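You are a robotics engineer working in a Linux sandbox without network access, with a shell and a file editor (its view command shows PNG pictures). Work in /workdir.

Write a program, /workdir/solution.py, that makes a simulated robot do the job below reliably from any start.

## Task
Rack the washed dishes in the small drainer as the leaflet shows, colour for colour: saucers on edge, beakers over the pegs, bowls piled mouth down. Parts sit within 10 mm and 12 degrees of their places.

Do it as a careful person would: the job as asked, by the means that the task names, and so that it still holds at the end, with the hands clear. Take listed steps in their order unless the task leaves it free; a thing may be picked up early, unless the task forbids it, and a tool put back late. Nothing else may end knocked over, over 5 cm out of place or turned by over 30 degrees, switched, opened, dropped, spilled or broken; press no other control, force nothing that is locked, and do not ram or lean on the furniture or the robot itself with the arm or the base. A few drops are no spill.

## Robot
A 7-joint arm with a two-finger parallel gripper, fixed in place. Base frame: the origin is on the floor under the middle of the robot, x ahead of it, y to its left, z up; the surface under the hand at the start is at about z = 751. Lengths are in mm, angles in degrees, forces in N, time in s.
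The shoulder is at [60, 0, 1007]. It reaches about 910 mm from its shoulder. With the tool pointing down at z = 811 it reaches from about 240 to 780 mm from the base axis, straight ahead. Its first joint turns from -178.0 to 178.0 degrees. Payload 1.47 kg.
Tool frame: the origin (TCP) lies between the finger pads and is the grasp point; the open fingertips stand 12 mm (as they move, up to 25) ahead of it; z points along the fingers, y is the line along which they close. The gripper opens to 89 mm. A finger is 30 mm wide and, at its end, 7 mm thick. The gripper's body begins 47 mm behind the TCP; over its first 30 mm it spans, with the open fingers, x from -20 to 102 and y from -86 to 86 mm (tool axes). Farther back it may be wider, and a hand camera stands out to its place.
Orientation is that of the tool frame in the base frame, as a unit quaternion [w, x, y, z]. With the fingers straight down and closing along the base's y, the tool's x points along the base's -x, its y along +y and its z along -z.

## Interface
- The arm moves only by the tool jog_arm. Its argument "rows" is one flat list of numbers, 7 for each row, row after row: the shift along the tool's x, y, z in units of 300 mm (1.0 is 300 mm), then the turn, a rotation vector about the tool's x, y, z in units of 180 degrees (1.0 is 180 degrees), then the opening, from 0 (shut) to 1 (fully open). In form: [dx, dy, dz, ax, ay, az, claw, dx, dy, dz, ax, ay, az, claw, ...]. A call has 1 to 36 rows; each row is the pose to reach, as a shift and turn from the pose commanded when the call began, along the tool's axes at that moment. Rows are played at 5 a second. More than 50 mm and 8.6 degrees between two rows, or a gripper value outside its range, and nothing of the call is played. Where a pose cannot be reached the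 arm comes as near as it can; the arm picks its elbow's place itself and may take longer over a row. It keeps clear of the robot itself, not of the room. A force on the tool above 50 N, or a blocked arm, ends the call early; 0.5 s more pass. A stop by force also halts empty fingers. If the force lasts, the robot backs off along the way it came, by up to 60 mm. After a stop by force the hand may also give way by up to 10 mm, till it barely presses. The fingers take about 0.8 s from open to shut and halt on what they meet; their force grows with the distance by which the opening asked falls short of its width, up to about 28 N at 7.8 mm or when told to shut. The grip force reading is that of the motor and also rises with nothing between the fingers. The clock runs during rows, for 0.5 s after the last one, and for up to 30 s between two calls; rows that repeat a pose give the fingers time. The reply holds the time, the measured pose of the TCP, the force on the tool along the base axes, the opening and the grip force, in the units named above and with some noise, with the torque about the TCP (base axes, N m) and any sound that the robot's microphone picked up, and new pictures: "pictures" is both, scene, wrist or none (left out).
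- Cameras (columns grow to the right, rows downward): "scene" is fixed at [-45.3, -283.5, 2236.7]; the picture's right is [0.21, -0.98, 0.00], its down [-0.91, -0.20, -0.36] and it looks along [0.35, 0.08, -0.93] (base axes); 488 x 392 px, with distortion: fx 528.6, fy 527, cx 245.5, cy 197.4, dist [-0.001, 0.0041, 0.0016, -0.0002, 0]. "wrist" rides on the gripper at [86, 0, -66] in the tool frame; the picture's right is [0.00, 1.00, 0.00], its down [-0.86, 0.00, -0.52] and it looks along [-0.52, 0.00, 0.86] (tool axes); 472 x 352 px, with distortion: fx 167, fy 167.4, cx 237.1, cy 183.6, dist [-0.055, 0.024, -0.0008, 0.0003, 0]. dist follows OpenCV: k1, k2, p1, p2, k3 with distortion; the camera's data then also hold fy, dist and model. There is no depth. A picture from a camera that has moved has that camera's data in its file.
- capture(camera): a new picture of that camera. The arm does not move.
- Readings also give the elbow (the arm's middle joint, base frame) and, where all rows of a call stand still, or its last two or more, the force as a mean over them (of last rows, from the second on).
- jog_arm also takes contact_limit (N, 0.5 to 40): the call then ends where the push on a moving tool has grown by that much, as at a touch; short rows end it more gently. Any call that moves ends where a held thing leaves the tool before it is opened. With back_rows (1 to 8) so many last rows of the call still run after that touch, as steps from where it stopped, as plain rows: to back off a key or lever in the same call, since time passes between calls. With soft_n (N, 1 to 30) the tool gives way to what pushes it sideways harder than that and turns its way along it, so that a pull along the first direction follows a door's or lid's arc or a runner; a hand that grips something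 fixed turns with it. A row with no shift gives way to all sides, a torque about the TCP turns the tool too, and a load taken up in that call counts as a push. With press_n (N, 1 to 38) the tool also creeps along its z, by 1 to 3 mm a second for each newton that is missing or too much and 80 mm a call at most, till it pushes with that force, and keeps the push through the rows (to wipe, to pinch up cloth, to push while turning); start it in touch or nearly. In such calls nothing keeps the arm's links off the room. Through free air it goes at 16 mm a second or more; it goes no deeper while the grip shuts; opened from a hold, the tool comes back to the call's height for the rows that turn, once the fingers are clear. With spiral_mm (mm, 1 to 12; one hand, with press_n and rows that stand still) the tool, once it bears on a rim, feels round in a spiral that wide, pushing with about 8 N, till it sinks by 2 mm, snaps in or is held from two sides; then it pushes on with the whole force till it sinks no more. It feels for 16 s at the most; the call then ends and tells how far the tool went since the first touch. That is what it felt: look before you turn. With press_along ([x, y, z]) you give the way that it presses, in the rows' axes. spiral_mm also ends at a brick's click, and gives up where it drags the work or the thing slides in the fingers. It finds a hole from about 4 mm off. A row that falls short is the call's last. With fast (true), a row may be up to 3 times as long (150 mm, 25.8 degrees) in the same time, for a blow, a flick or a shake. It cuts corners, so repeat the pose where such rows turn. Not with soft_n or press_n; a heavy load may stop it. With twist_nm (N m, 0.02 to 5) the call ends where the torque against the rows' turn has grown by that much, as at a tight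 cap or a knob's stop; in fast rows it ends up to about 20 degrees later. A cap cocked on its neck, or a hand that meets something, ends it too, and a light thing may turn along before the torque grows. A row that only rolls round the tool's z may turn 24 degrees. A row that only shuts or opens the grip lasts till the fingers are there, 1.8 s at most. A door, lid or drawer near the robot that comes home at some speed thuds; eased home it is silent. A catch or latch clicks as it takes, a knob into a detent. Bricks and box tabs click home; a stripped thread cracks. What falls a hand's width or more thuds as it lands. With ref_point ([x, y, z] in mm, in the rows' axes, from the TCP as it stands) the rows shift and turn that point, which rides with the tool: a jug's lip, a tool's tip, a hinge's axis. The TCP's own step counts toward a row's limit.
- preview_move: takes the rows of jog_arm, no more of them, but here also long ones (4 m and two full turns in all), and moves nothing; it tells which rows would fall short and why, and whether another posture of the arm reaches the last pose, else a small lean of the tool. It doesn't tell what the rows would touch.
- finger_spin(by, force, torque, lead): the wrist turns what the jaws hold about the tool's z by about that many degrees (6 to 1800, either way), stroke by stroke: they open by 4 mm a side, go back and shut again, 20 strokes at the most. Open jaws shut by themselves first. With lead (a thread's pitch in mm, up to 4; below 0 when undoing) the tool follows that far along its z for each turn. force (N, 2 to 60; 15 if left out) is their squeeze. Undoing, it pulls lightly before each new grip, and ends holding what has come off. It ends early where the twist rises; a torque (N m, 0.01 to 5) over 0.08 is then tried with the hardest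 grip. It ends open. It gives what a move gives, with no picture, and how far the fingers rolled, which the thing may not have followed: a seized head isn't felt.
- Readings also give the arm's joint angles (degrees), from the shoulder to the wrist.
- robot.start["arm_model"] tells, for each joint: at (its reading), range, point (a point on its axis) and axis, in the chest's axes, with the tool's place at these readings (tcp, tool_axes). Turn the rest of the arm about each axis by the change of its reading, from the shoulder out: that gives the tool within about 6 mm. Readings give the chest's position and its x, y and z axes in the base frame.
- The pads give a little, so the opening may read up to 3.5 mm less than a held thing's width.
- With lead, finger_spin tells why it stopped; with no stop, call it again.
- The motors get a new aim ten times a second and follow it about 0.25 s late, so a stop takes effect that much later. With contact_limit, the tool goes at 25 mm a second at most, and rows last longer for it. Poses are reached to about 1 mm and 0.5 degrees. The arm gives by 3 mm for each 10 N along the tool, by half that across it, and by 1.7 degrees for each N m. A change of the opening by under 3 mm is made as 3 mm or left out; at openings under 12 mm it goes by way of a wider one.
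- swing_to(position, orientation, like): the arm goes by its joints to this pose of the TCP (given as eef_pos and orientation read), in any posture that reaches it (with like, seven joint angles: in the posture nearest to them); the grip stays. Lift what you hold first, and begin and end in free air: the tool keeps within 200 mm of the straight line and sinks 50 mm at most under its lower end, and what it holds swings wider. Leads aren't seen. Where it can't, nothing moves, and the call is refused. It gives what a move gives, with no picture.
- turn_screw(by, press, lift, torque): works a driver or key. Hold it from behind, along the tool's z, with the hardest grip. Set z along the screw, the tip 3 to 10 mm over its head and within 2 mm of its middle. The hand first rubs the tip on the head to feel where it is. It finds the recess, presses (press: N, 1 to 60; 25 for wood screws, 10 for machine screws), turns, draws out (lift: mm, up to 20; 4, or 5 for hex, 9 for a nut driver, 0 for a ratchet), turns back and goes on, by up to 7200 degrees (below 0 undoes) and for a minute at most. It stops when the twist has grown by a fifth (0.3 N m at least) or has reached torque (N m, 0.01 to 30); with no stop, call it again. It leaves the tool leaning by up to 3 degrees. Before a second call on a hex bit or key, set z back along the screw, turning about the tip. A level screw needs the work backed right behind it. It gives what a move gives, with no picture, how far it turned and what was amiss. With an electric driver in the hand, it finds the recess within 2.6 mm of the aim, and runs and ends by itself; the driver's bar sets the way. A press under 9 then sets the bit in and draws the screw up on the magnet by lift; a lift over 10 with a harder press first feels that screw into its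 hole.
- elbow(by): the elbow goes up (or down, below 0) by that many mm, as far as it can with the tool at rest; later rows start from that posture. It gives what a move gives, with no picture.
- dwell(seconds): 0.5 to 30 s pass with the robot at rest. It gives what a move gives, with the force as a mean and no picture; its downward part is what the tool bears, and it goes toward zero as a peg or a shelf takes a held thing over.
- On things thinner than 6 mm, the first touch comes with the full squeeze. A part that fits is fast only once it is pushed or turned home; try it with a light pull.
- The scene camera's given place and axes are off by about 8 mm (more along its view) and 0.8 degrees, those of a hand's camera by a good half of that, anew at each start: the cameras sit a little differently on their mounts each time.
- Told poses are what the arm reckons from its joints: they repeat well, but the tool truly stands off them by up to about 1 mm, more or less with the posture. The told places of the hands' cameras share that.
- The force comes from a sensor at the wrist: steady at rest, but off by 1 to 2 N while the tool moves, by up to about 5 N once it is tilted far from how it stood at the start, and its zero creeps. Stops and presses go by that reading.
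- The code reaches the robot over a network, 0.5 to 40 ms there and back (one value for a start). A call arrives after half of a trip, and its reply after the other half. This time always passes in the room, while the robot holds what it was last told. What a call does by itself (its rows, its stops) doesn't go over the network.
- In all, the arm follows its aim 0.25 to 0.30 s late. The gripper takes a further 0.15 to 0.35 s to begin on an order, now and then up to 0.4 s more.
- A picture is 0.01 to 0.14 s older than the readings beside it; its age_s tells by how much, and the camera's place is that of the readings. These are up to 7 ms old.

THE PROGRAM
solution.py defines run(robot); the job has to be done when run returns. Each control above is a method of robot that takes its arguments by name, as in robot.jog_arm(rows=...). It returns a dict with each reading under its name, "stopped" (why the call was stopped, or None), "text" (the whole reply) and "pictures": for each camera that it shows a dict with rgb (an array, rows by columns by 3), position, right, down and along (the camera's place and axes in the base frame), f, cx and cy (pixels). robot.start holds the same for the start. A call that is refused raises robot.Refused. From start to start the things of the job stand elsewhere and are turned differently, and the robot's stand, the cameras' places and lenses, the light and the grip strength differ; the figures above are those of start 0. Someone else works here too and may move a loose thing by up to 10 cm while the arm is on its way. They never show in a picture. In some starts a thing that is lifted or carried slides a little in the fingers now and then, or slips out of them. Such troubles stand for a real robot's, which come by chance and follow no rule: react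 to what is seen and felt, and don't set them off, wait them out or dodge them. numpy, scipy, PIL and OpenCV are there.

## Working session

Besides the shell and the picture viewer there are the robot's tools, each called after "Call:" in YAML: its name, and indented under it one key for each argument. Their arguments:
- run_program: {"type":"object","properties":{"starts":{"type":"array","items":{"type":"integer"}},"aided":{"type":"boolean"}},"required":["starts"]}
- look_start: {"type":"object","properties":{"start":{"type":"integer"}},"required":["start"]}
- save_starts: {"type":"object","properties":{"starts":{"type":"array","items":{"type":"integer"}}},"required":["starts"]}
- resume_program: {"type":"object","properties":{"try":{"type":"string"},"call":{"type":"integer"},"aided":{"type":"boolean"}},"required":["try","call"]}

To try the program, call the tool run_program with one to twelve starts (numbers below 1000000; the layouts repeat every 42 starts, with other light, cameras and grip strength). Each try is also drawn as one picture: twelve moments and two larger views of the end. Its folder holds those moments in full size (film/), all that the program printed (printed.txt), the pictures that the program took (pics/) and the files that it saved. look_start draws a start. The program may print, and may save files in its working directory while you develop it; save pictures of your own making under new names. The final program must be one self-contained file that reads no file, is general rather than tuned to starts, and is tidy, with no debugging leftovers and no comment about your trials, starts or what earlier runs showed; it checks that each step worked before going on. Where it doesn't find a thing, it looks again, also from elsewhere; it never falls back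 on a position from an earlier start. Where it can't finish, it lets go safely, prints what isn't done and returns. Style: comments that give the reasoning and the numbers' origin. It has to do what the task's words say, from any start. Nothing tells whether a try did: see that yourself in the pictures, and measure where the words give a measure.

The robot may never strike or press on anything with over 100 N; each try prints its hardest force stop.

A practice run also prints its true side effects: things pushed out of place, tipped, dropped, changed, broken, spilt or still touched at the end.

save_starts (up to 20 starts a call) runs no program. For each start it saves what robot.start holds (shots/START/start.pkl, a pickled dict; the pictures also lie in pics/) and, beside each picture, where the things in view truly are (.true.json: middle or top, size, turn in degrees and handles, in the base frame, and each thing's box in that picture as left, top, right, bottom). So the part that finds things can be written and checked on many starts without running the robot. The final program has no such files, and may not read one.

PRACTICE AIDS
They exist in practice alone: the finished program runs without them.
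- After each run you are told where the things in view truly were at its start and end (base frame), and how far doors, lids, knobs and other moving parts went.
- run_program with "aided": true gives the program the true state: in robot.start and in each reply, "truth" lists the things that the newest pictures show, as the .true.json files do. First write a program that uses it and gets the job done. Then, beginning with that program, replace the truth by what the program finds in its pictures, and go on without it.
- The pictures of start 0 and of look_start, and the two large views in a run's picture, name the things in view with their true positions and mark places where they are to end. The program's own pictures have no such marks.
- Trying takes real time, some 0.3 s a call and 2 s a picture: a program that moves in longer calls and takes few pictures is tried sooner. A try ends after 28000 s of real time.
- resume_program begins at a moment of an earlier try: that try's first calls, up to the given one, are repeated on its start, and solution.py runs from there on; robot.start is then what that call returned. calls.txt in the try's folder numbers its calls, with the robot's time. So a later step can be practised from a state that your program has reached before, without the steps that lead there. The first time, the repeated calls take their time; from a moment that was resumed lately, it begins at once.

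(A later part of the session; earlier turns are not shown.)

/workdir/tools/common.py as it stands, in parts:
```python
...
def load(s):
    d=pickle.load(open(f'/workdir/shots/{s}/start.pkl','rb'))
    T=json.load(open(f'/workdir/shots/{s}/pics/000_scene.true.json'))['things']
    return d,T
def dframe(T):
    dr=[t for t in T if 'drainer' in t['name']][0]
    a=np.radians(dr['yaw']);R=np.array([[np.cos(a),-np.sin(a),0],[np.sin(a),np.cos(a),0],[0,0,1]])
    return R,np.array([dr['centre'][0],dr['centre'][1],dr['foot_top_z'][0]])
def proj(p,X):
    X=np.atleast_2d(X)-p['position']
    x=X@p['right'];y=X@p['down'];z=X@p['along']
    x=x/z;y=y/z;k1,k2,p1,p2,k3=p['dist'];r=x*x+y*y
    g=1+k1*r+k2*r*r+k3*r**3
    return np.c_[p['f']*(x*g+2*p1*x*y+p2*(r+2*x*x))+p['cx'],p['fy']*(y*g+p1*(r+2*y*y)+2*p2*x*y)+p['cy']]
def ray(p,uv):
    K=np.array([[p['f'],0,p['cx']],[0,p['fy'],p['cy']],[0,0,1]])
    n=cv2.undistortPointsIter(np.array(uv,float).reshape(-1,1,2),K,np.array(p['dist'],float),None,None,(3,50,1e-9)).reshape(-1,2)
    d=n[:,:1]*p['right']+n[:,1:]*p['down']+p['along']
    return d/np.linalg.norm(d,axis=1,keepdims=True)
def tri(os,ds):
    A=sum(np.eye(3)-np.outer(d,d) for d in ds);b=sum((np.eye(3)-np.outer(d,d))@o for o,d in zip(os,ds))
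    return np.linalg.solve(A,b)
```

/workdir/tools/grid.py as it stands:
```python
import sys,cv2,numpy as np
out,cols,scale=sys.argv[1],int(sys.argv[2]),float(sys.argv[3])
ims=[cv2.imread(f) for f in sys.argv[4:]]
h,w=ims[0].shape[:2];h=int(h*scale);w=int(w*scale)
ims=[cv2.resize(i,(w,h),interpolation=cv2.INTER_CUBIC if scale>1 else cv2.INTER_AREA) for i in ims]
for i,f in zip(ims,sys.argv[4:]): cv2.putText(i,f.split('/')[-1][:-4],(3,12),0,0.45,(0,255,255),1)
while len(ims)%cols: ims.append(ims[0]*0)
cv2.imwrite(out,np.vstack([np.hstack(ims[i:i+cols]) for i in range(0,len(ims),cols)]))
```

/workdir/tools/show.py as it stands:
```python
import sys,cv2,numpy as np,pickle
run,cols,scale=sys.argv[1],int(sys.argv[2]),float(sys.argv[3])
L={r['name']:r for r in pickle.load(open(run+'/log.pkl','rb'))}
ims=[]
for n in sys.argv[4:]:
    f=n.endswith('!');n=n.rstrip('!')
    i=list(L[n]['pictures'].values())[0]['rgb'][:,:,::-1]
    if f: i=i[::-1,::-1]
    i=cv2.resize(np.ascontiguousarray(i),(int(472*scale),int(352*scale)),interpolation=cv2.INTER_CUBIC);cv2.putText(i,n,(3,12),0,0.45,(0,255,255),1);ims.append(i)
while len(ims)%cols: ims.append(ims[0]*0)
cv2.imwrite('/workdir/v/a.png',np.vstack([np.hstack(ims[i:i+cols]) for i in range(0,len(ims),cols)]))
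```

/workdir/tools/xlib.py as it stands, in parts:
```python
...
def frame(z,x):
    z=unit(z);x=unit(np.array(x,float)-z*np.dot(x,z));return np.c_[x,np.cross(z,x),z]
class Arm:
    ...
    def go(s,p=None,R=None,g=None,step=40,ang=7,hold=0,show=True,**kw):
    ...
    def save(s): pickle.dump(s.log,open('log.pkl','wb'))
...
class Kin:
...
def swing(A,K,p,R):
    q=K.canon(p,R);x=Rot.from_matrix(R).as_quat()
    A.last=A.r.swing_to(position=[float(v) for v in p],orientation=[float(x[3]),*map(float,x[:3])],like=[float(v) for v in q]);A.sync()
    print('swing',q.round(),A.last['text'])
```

View /workdir/v/a.png

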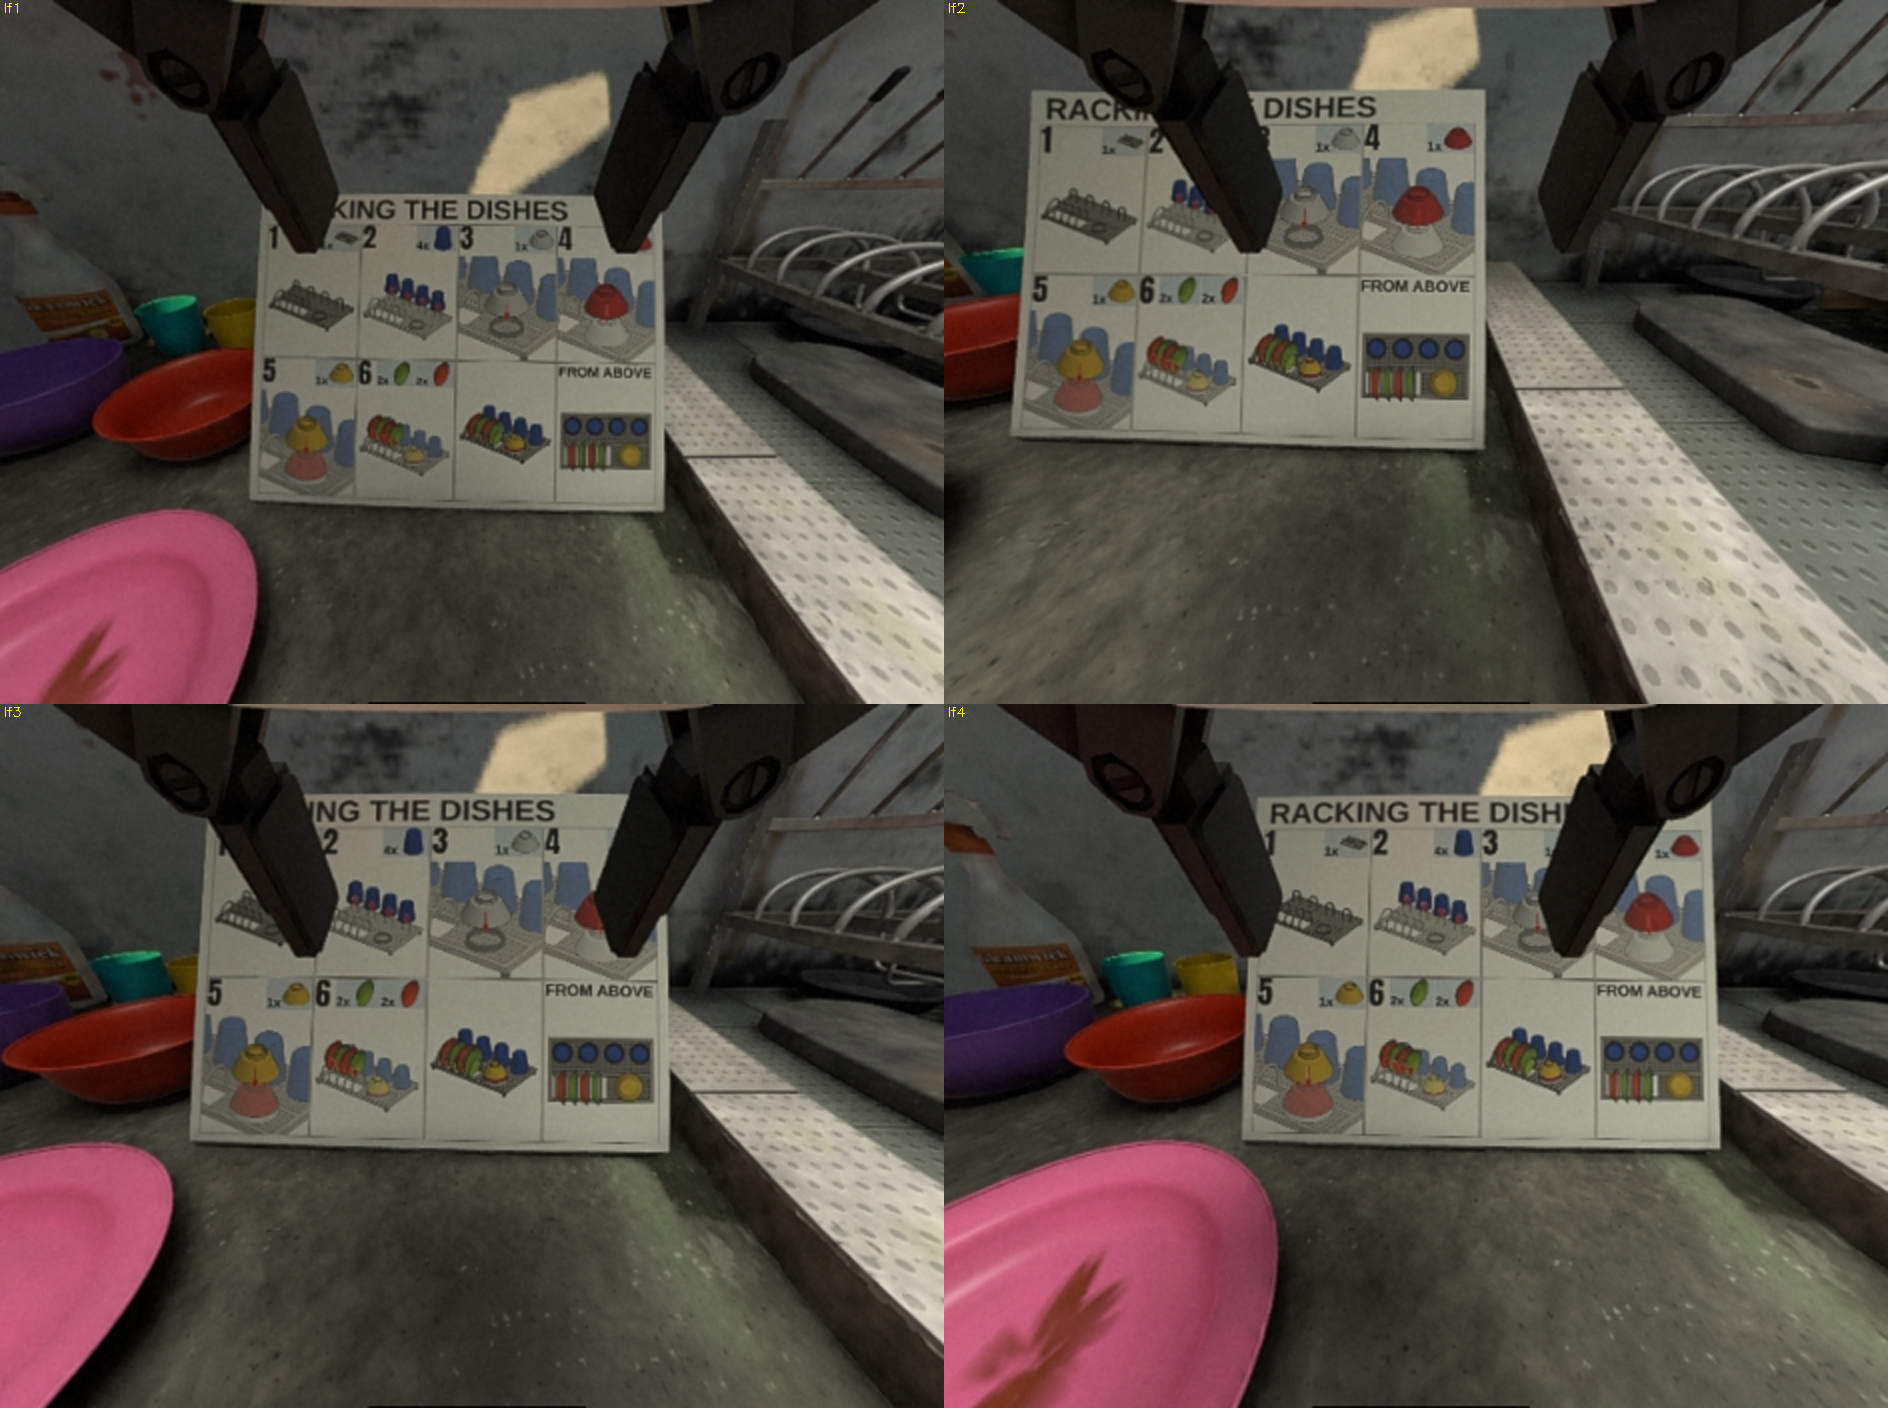

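```bash
cd /workdir; cat >> tools/common.py <<'E'
def runlog(run):
    return {r['name']:r for r in pickle.load(open('/workdir/runs/'+run+'/log.pkl','rb'))}
def pic(r): return list(r['pictures'].values())[0]
E
cat > tools/leaf2.py <<'E'
from common import *
L=runlog('005_start11');d,T=load(11);R,t=dframe(T)
print(L['d1']['truth'][0])
obs={'lf1':[(664,512),(250,499),None,(605,441)],'lf2':[(1484-944,448),(1011-944,435),(1485-944,90),(1416-944,366)],'lf4':[(1720-944,1149-704),(1243-944,1139-704),None,(1652-944,1069-704)]}
for k in range(4):
    os=[];ds=[]
    for n,o in obs.items():
        if o[k] is None: continue
        p=pic(L[n]);uv=(471-(o[k][0]/2-.25),351-(o[k][1]/2-.25))
        os.append(R.T@(p['position']-t));ds.append(R.T@ray(p,uv)[0])
    if len(os)>1: print(tri(os,ds).round())
E
python3 tools/leaf2.py; python3 tools/show.py runs/005_start11 3 1.35 d0 d1 d2 d4 d5 tr1 tr3 tr4 sa1
```

```text
{'name': 'small steel drainer', 'centre': [399.0, 118.0, 798.0], 'size': [350.0, 212.0, 89.0], 'yaw': -82.0, 'tilt': 0, 'foot_top_z': [753.0, 842.0]}
[-176.  360.    9.]
[-548.  370.   12.]
[-227.  394.   61.]
```

View /workdir/v/a.png

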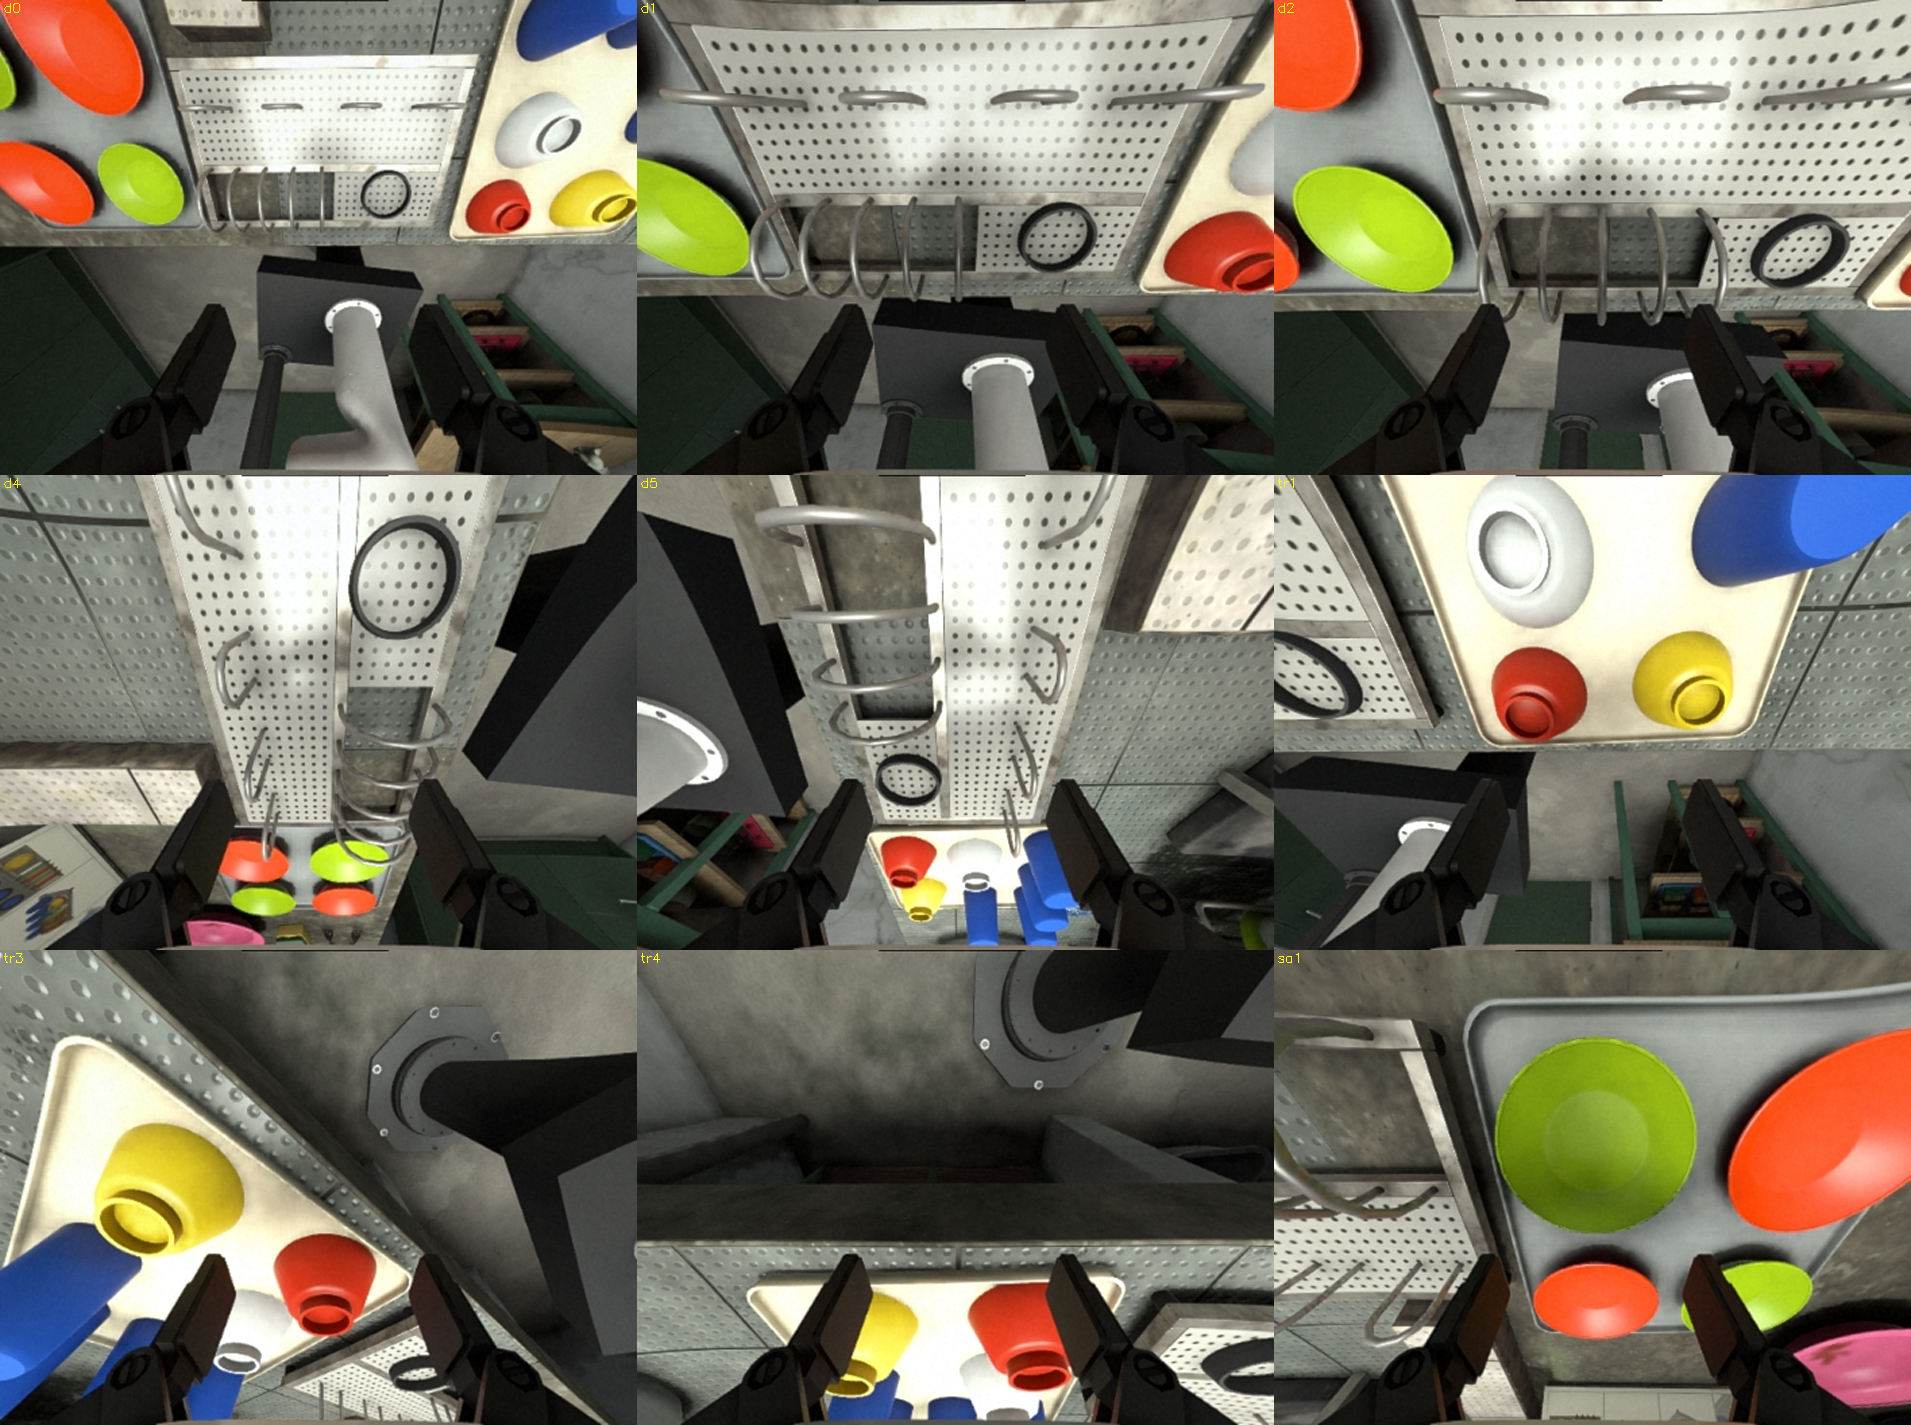

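```bash
cd /workdir; cat > tools/x1.py <<'E'
def run(robot):
    A=Arm(robot);T=robot.start['truth'];K=Kin(robot.start)
    D,o=dframe(T)
    W=lambda *v: D@np.array(v,float)+o
    F=lambda z,x: D@frame(z,x)
    dn=F([0,0,-1],[0,-1,0])
    A.go(W(-330,-40,200),dn)
    A.go(W(-330,-80,150),F([0,.97,-.26],[0,0,-1]))
    A.go(W(-330,-80,92),contact_limit=6);A.pic('ss0')
    A.go(W(-260,-80,92));A.pic('ss1')
    A.go(W(-400,-80,92));A.pic('ss2')
    A.go(W(-330,-80,200))
    A.go(W(-330,0,280),dn)
    up=F([0,0,-1],[0,1,0])
    swing(A,K,W(-250,100,280),up)
    R=F([0,0.7,-0.7],[0,0,1])
    A.go(W(-240,300,120),R)
    A.go(W(-240,335,42),R,contact_limit=6);A.pic('lf1')
    A.go(W(-240,325,52),R)
    A.go(W(-320,325,52),R)
    A.go(W(-320,338,42),R,contact_limit=6);A.pic('lf2')
    A.go(W(-320,325,62),R)
    A.go(W(-410,335,62),R)
    A.go(W(-410,350,62),R,contact_limit=6);A.pic('lf3')
    A.go(W(-330,280,150),R)
    A.go(W(-250,100,280),up)
    A.go(W(330,0,280),up)
    swing(A,K,W(330,-40,250),dn)
    A.go(W(330,-80,170),F([0,.97,-.26],[0,0,-1]))
    A.go(W(330,-90,105),contact_limit=6);A.pic('bs0')
    A.go(W(410,-90,105));A.pic('bs1')
    A.go(W(490,-90,105));A.pic('bs2')
    A.save()
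E
cat tools/xlib.py tools/x1.py > solution.py
```

```text
(no output)
```

Call:
run_program:
  starts: [11]
  aided: true

```text
start 11: the program ran to its end; ended at 47 s after 33 calls; force stops 0; side effects: none; picture: runs/006_start11/film.png
truly, at the start (base frame, mm): small steel drainer middle [399.0, 118.0, 798.0], turned -82.0 degrees; orange saucer middle [303.0, 509.0, 770.0], turned -82.0 degrees; green saucer middle [323.0, 370.0, 770.0], turned -42.0 degrees; orange saucer middle [470.0, 391.0, 770.0], turned -2.0 degrees; green saucer middle [450.0, 530.0, 770.0], turned 38.0 degrees; blue beaker middle [567.0, -112.0, 796.0], turned -79.0 degrees; blue beaker middle [583.0, -198.0, 796.0], turned -54.0 degrees; blue beaker middle [600.0, -285.0, 796.0], turned -29.0 degrees; blue beaker middle [501.0, -303.0, 796.0], turned -4.0 degrees; white dip bowl middle [464.0, -160.0, 780.0], turned -79.0 degrees; red dip bowl middle [358.0, -168.0, 780.0], turned -79.0 degrees; yellow dip bowl middle [388.0, -298.0, 780.0], turned -79.0 degrees; grey tray middle [387.0, 450.0, 760.0], turned -82.0 degrees
truly, at the end (base frame, mm): small steel drainer middle [399.0, 118.0, 798.0], turned -82.0 degrees; orange saucer middle [303.0, 509.0, 770.0], turned -82.0 degrees; green saucer middle [323.0, 370.0, 770.0], turned -42.0 degrees; orange saucer middle [470.0, 391.0, 770.0], turned -2.0 degrees; green saucer middle [450.0, 530.0, 770.0], turned 38.0 degrees; blue beaker middle [567.0, -112.0, 796.0], turned -79.0 degrees; blue beaker middle [583.0, -198.0, 796.0], turned -54.0 degrees; blue beaker middle [600.0, -285.0, 796.0], turned -29.0 degrees; blue beaker middle [501.0, -303.0, 796.0], turned -4.0 degrees; white dip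 bowl middle [464.0, -160.0, 780.0], turned -79.0 degrees; red dip bowl middle [358.0, -168.0, 780.0], turned -79.0 degrees; yellow dip bowl middle [388.0, -298.0, 780.0], turned -79.0 degrees; cream tray middle [475.0, -219.0, 760.0], turned -79.0 degrees; big wash pot middle [579.0, -670.0, 816.0], turned -95.0 degrees; steel wok turner middle [661.0, -620.0, 854.0], turned -149.0 degrees; blue scouring sponge middle [732.0, -328.0, 763.0]
033. ] err [ 215.3  176.6 -202. ] [-0.2 45.   0.1] F [0.1, 0.0, 0.0] [-0.01, 0.04, 0.02] gap 88.8 0.0 J [ 48  98   4  -4 -38  54  52] None
time_s: 34.9
eef_pos: [678.5, 556.1, 831.0]
orientation: [-0.025, 0.922, 0.064, 0.382]
contact_force: [0.1, 0.0, 0.0]
moment: [-0.01, 0.04, 0.02]
finger_gap: 88.8
finger_force: 0.0
joint angles: [48.4, 97.6, 4.2, -4.1, -38.3, 54.5, 52.2]
elbow: [246.1, 214.1, 915.9]
out of reach, approached as far as the arm can: row 1 (row 1: joint 4 at its end (1 is at the shoulder); short by 37.0 mm and 5.0 degrees)
joints allow a turn about the tool's z of: [120.0, -220.0]
chest position: [-0.0, 0.1, 1006.9]
chest axes: [[1.0, 0.0, 0.0], [0.0, 1.0, 0.0], [0.0, 0.0, 1.0]]
go 35.6 [ 444.9 -208.8 1033. ] err [ 233.6  763.8 -201.4] [-0.4 44.3 -0.2] F [-0.4, -0.2, 0.0] [0.01, -0.01, 0.03] gap 88.8 0.1 J [ 48  97   4  -4 -38  55  52] None
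time_s: 35.6
eef_pos: [678.5, 555.0, 831.6]
orientation: [-0.023, 0.924, 0.066, 0.376]
contact_force: [-0.4, -0.2, 0.0]
moment: [0.01, -0.01, 0.03]
finger_gap: 88.8
finger_force: 0.1
joint angles: [48.3, 97.0, 4.4, -3.5, -38.1, 55.0, 51.7]
elbow: [246.0, 214.9, 918.8]
out of reach, approached as far as the arm can: row 1 (row 1: joint 4 at its end (1 is at the shoulder); short by 39.0 mm and 2.0 degrees)
joints allow a turn about the tool's z of: [120.0, -220.0]
chest position: [-0.0, 0.1, 1006.9]
chest axes: [[1.0, 0.0, 0.0], [0.0, 1.0, 0.0], [0.0, 0.0, 1.0]]
swing [-32. -13.   0. 125.  -0.  68. 140.] time_s: 39.0
eef_pos: [405.2, -214.3, 1003.5]
orientation: [0.0, -0.07, 0.998, 0.0]
contact_force: [-0.1, 0.2, 0.1]
moment: [-0.02, -0.01, -0.01]
finger_gap: 88.8
finger_force: 0.1
joint angles: [-31.5, -13.4, -0.3, 124.9, -0.1, 68.4, 140.3]
elbow: [46.1, 9.0, 1304.0]
chest position: [-0.0, 0.1, 1006.9]
chest axes: [[1.0, -0.0001, 0.0], [0.0001, 1.0, 0.0], [0.0, 0.0, 1.0]]
go 41.7 [ 365.7 -219.9  923. ] err [0.5 0.3 0.1] [-0.  -0.   0.1] F [0.3, -0.1, 0.2] [0.0, 0.08, 0.05] gap 88.8 0.0 J [  8 -51 -74 164  70  24  39] None
go 44.9 [ 355.8 -221.3  858. ] err [ 0.7 -0.8 -0.1] [ 0.1 -0.  -0. ] F [0.0, -0.3, 0.4] [-0.02, 0.08, 0.07] gap 88.8 0.0 J [ 20 -54 -94 162  70  23  24] None
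go 46.0 [ 366.9 -300.5  858. ] err [ 0.3 -0.9  0.1] [-0.  -0.   0.1] F [-0.2, -0.2, -0.2] [-0.01, -0.01, 0.04] gap 88.8 0.0 J [  30  -51 -103  148   63   29   32] None
go 46.9 [ 378.1 -379.8  858. ] err [ 0.6 -0.2 -0.4] [-0.2 -0.   0. ] F [0.1, -0.6, -0.3] [-0.01, 0.02, 0.12] gap 88.8 0.1 J [  41  -52 -111  133   56   34   41] None
```

```bash
cd /workdir; grep -E '^go|out of' runs/006_start11/printed.txt | cut -c1-200 | head -24;  python3 tools/show.py runs/006_start11 2 2 lf1 lf2 ss0! bs1!
```

```text
go 1.7 [313.5 439.2 953. ] err [ 0.  -0.   0.3] [0.3 0.1 0.2] F [0.1, 0.0, 0.1] [0.01, 0.02, 0.0] gap 88.8 0.0 J [  44    8   17  110   -3   63 -126] None
go 4.5 [273.9 433.7 903. ] err [0.  0.9 0.9] [-0.   0.1  0.1] F [-0.1, -0.3, -0.2] [0.0, 0.02, 0.07] gap 88.8 0.0 J [ 63  15  28 135 -92  79 -33] None
go 7.3 [273.9 433.7 845. ] err [0.4 0.1 0.5] [0.1 0.2 0. ] F [-0.1, -0.2, 0.0] [-0.01, 0.04, 0.04] gap 88.8 0.1 J [ 65  25  26 133 -96  82 -26] None
go 8.3 [283.6 364.3 845. ] err [ 0.3 -0.5  0.3] [-0.1  0.2 -0. ] F [0.1, -0.3, -0.2] [-0.01, 0.02, 0.06] gap 88.8 0.0 J [ 62  16  26 147 -97  79 -20] None
go 9.7 [264.1 503.  845. ] err [ 1.1  0.  -0.5] [ 0.5  0.2 -0. ] F [0.3, -0.5, -0.2] [0.0, 0.03, 0.11] gap 88.8 0.0 J [ 68  34  26 119 -96  86 -32] None
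go 11.0 [273.9 433.7 953. ] err [-0.6 -0.6 -0.5] [-0.   0.3 -0.1] F [0.0, -0.6, -0.4] [0.01, -0.01, 0.1] gap 88.8 0.1 J [ 61   6  30 136 -88  76 -40] None
go 13.9 [ 353.1  444.8 1033. ] err [-0.5  0.   0.5] [-0.  -0.  -0.1] F [0.0, 0.0, 0.0] [0.0, 0.0, -0.01] gap 88.8 0.1 J [  46   11   12   93   -2   76 -130] None
go 20.6 [662.7 397.4 873. ] err [ 1.  -1.   1.2] [-0.   0.3 -0.2] F [0.1, -0.1, -0.2] [0.0, 0.02, 0.02] gap 88.8 0.0 J [ 55  39 -26  97 -42   9  72] None
go 25.3 [697.3 402.3 795. ] err [-0.1 -0.3  0.8] [-0.2  0.1 -0.1] F [0.1, -0.4, -0.1] [0.03, 0.02, 0.05] gap 88.8 0.0 J [ 52  54 -26  86 -40   5  74] None
go 26.2 [687.4 400.9 805. ] err [ 0.3 -0.7 -0.6] [-0.2  0.1 -0.1] F [0.1, -0.3, 0.1] [0.02, 0.04, 0.03] gap 88.8 0.2 J [ 54  52 -28  89 -40   4  74] None
go 27.1 [676.3 480.1 805. ] err [ 1.2 -1.2 -0.5] [-0.3  0.1 -0.2] F [0.2, -0.6, 0.1] [0.03, 0.03, 0.07] gap 88.8 0.2 J [ 55  58 -22  75 -36  16  72] None
go 28.3 [689.2 481.9 795. ] err [-0.6 -0.6  0. ] [-0.2  0.1 -0.1] F [0.1, -0.1, 0.3] [0.0, 0.05, 0.04] gap 88.8 0.0 J [ 53  61 -21  71 -35  16  71] None
go 29.8 [676.3 480.1 815. ] err [ 0.1 -0.8 -0.7] [-0.2  0.1 -0.1] F [0.1, -0.3, 0.1] [0.02, 0.05, 0.05] gap 88.8 0.1 J [ 55  57 -22  76 -35  16  72] None
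go 31.8 [673.7 570.6 815. ] err [ 0.8 -1.3 -0.5] [-0.1  0.1 -0.2] F [-0.3, -0.2, -0.2] [0.01, -0.02, 0.03] gap 88.8 0.1 J [ 54  74 -16  42 -28  34  65] None
go 33.0 [688.5 572.7 815. ] err [-0.5 -2.8 -0.5] [-0.2  0.1 -0.1] F [0.1, -0.2, -0.1] [0.0, 0.03, 0.03] gap 88.8 0.0 J [ 50  85 -15  21 -23  42  58] None
go 34.1 [630.3 483.8 903. ] err [ 49.6  72.7 -73.1] [-0.1  0.   0. ] F [0.1, -0.3, -0.1] [0.02, 0.01, 0.04] gap 88.8 0.1 J [ 48  97   4  -3 -38  54  53] None
out of reach, approached as far as the arm can: row 1 (row 1: joint 4 at its end (1 is at the shoulder); short by 11.0 mm and 0.0 degrees)
go 34.9 [ 463.2  379.5 1033. ] err [ 215.3  176.6 -202. ] [-0.2 45.   0.1] F [0.1, 0.0, 0.0] [-0.01, 0.04, 0.02] gap 88.8 0.0 J [ 48  98   4  -4 -38  54  52] None
out of reach, approached as far as the arm can: row 1 (row 1: joint 4 at its end (1 is at the shoulder); short by 37.0 mm and 5.0 degrees)
go 35.6 [ 444.9 -208.8 1033. ] err [ 233.6  763.8 -201.4] [-0.4 44.3 -0.2] F [-0.4, -0.2, 0.0] [0.01, -0.01, 0.03] gap 88.8 0.1 J [ 48  97   4  -4 -38  55  52] None
out of reach, approached as far as the arm can: row 1 (row 1: joint 4 at its end (1 is at the shoulder); short by 39.0 mm and 2.0 degrees)
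go 41.7 [ 365.7 -219.9  923. ] err [0.5 0.3 0.1] [-0.  -0.   0.1] F [0.3, -0.1, 0.2] [0.0, 0.08, 0.05] gap 88.8 0.0 J [  8 -51 -74 164  70  24  39] None
go 44.9 [ 355.8 -221.3  858. ] err [ 0.7 -0.8 -0.1] [ 0.1 -0.  -0. ] F [0.0, -0.3, 0.4] [-0.02, 0.08, 0.07] gap 88.8 0.0 J [ 20 -54 -94 162  70  23  24] None
go 46.0 [ 366.9 -300.5  858. ] err [ 0.3 -0.9  0.1] [-0.  -0.   0.1] F [-0.2, -0.2, -0.2] [-0.01, -0.01, 0.04] gap 88.8 0.0 J [  30  -51 -103  148   63   29   32] None
```

View /workdir/v/a.png

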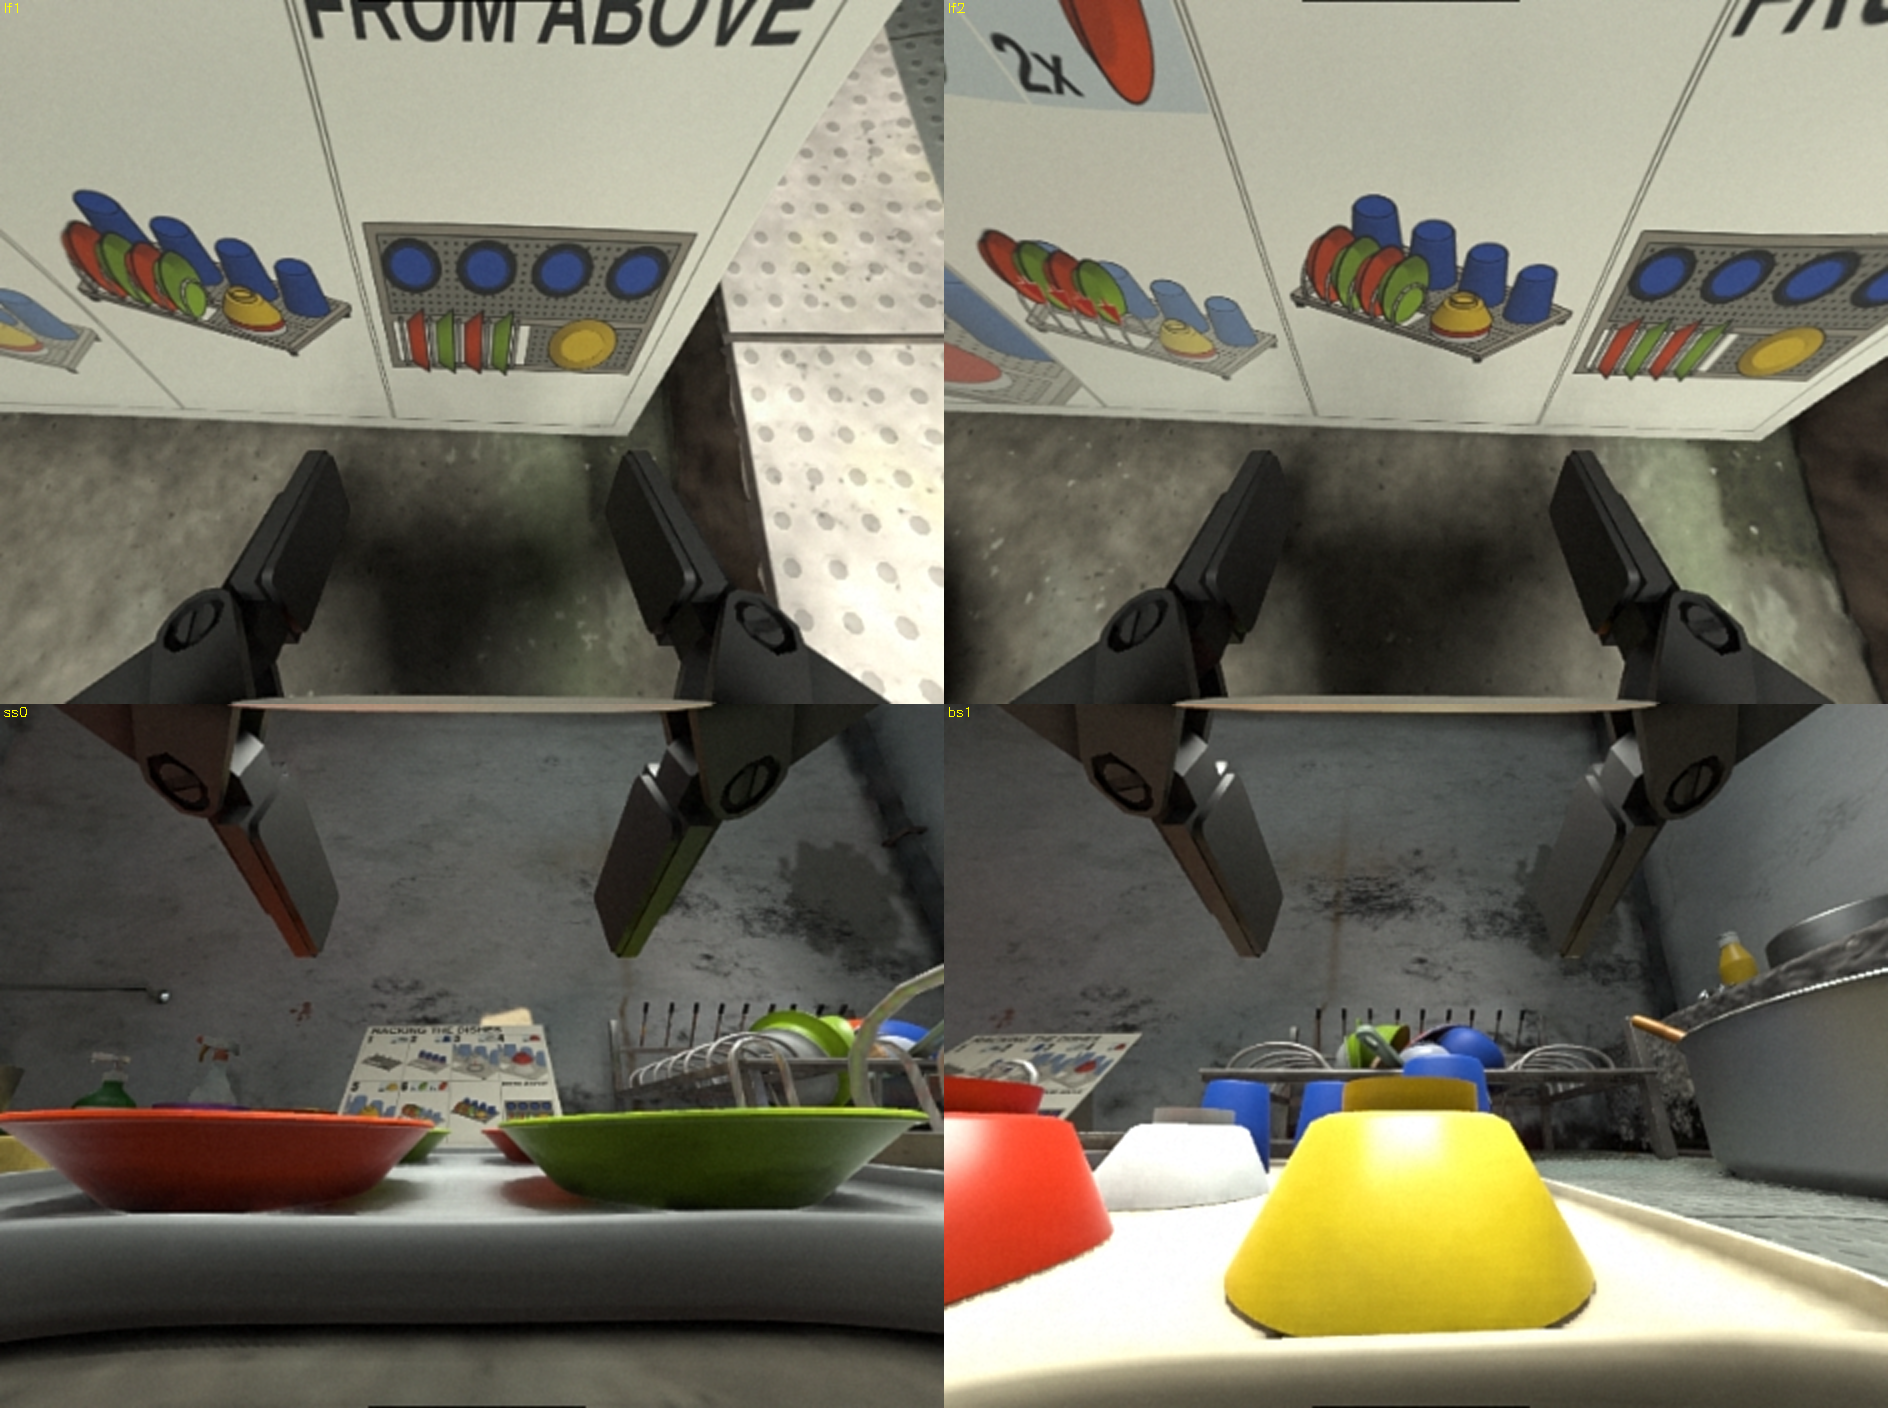

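```bash
cd /workdir; cat > tools/leaf3.py <<'E'
from common import *
L=runlog('006_start11');d,T=load(11);R,t=dframe(T)
p=pic(L['lf1'])
uv=np.array([(362.5,222.5),(697.5,233),(629,374.5),(393,367)])/2-.25
r=ray(p,uv);n=np.c_[r@p['right'],r@p['down']]/(r@p['along'])[:,None]
H=cv2.getPerspectiveTransform(np.float32([[-175,106],[175,106],[175,-106],[-175,-106]]),np.float32(n))
def render(p,H,x0,x1,y0,y1,s):
    X,Y=np.meshgrid(np.arange(x0,x1,1/s),np.arange(y1,y0,-1/s))
    q=np.c_[X.ravel(),Y.ravel(),np.ones(X.size)]@H.T;q/=q[:,2:]
    u=proj(p,p['position']+q[:,:1]*p['right']+q[:,1:2]*p['down']+p['along']).astype(np.float32)
    return cv2.remap(p['rgb'],u[:,0].reshape(X.shape),u[:,1].reshape(X.shape),cv2.INTER_CUBIC)[:,:,::-1].copy()
im=render(p,H,-200,200,-130,130,2.5)
for x in range(-180,200,20):
    cv2.line(im,(int((x+200)*2.5),0),(int((x+200)*2.5),12),(0,0,255));cv2.putText(im,str(x),(int((x+200)*2.5)-14,645),0,.35,(0,0,255));cv2.line(im,(int((x+200)*2.5),610),(int((x+200)*2.5),632),(0,0,255))
for y in range(-120,130,20):
    cv2.line(im,(30,int((130-y)*2.5)),(60,int((130-y)*2.5)),(0,0,255));cv2.putText(im,str(y),(0,int((130-y)*2.5)+3),0,.35,(0,0,255))
b=cv2.resize(pic(L['lf2'])['rgb'][88:188,168:322,::-1],None,fx=6.5,fy=6.5,interpolation=cv2.INTER_CUBIC)
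cv2.imwrite('/workdir/v/a.png',np.hstack([im,b[:650]]))
E
python3 tools/leaf3.py
```

```text
(no output)
```

View /workdir/v/a.png

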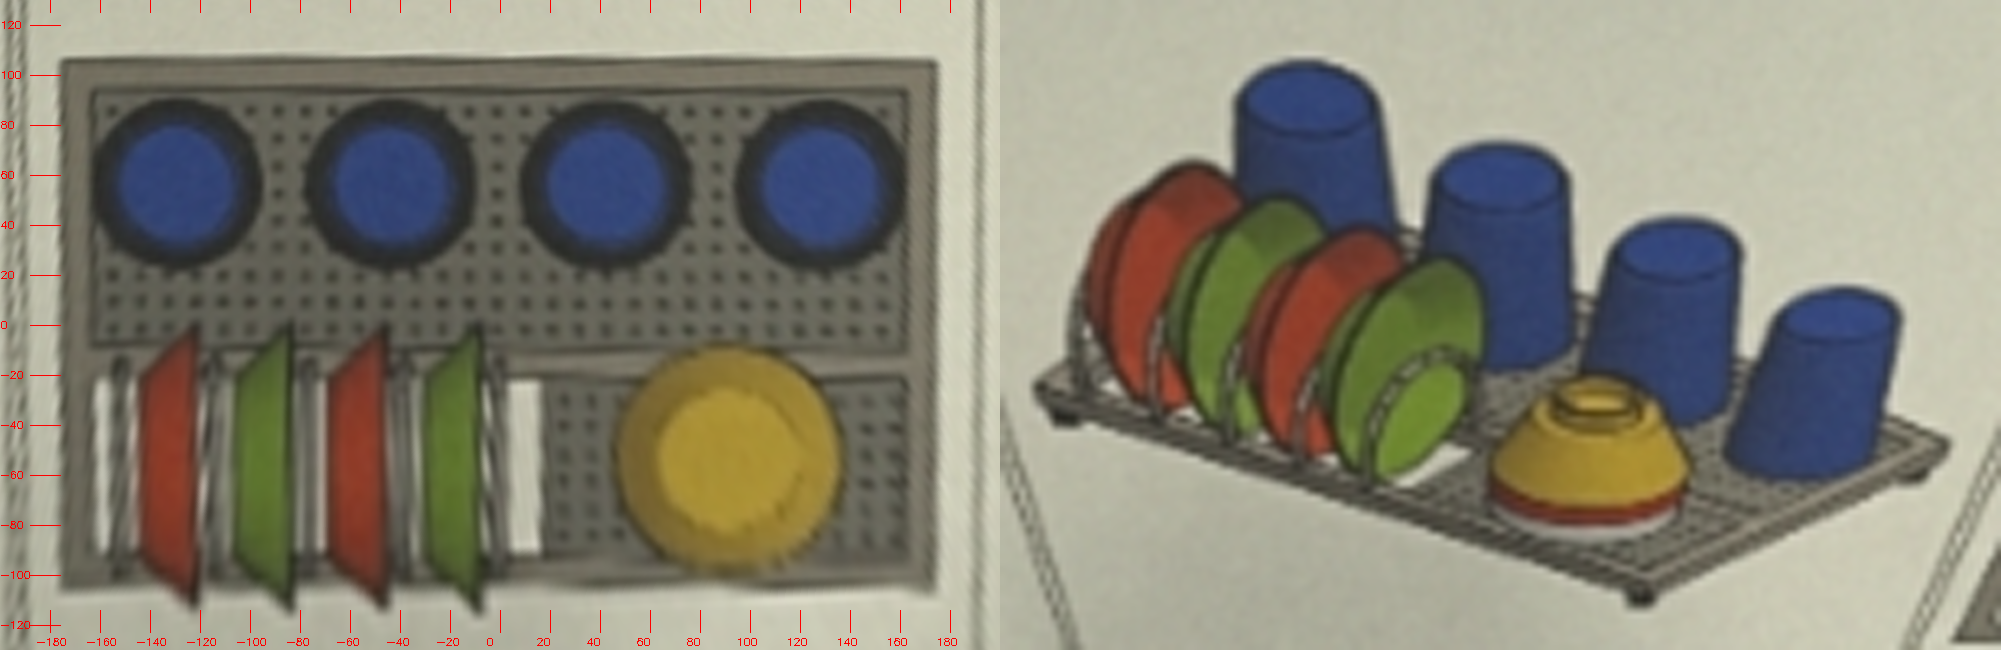

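```bash
cd /workdir
cat > tools/ortho.py <<'E'
from common import *
def ortho(p,R,t,z,x0,x1,y0,y1,s):
    X,Y=np.meshgrid(np.arange(x0,x1,1/s),np.arange(y1,y0,-1/s))
    u=proj(p,np.c_[X.ravel(),Y.ravel(),np.full(X.size,z)]@R.T+t).astype(np.float32)
    return cv2.remap(p['rgb'],u[:,0].reshape(X.shape),u[:,1].reshape(X.shape),cv2.INTER_CUBIC)[:,:,::-1].copy()
if __name__=='__main__':
    ims=[]
    for run,s,ns in (('005_start11',11,['d1','d4']),('004_start7',7,['dr1','dr3'])):
        L=runlog(run);d,T=load(s);R,t=dframe(T)
        ims.append(np.hstack([ortho(pic(L[n]),R,t,20,-190,190,-120,120,2.4) for n in ns]))
    cv2.imwrite('/workdir/v/a.png',np.vstack(ims))
E
python3 tools/ortho.py
```

```text
(no output)
```

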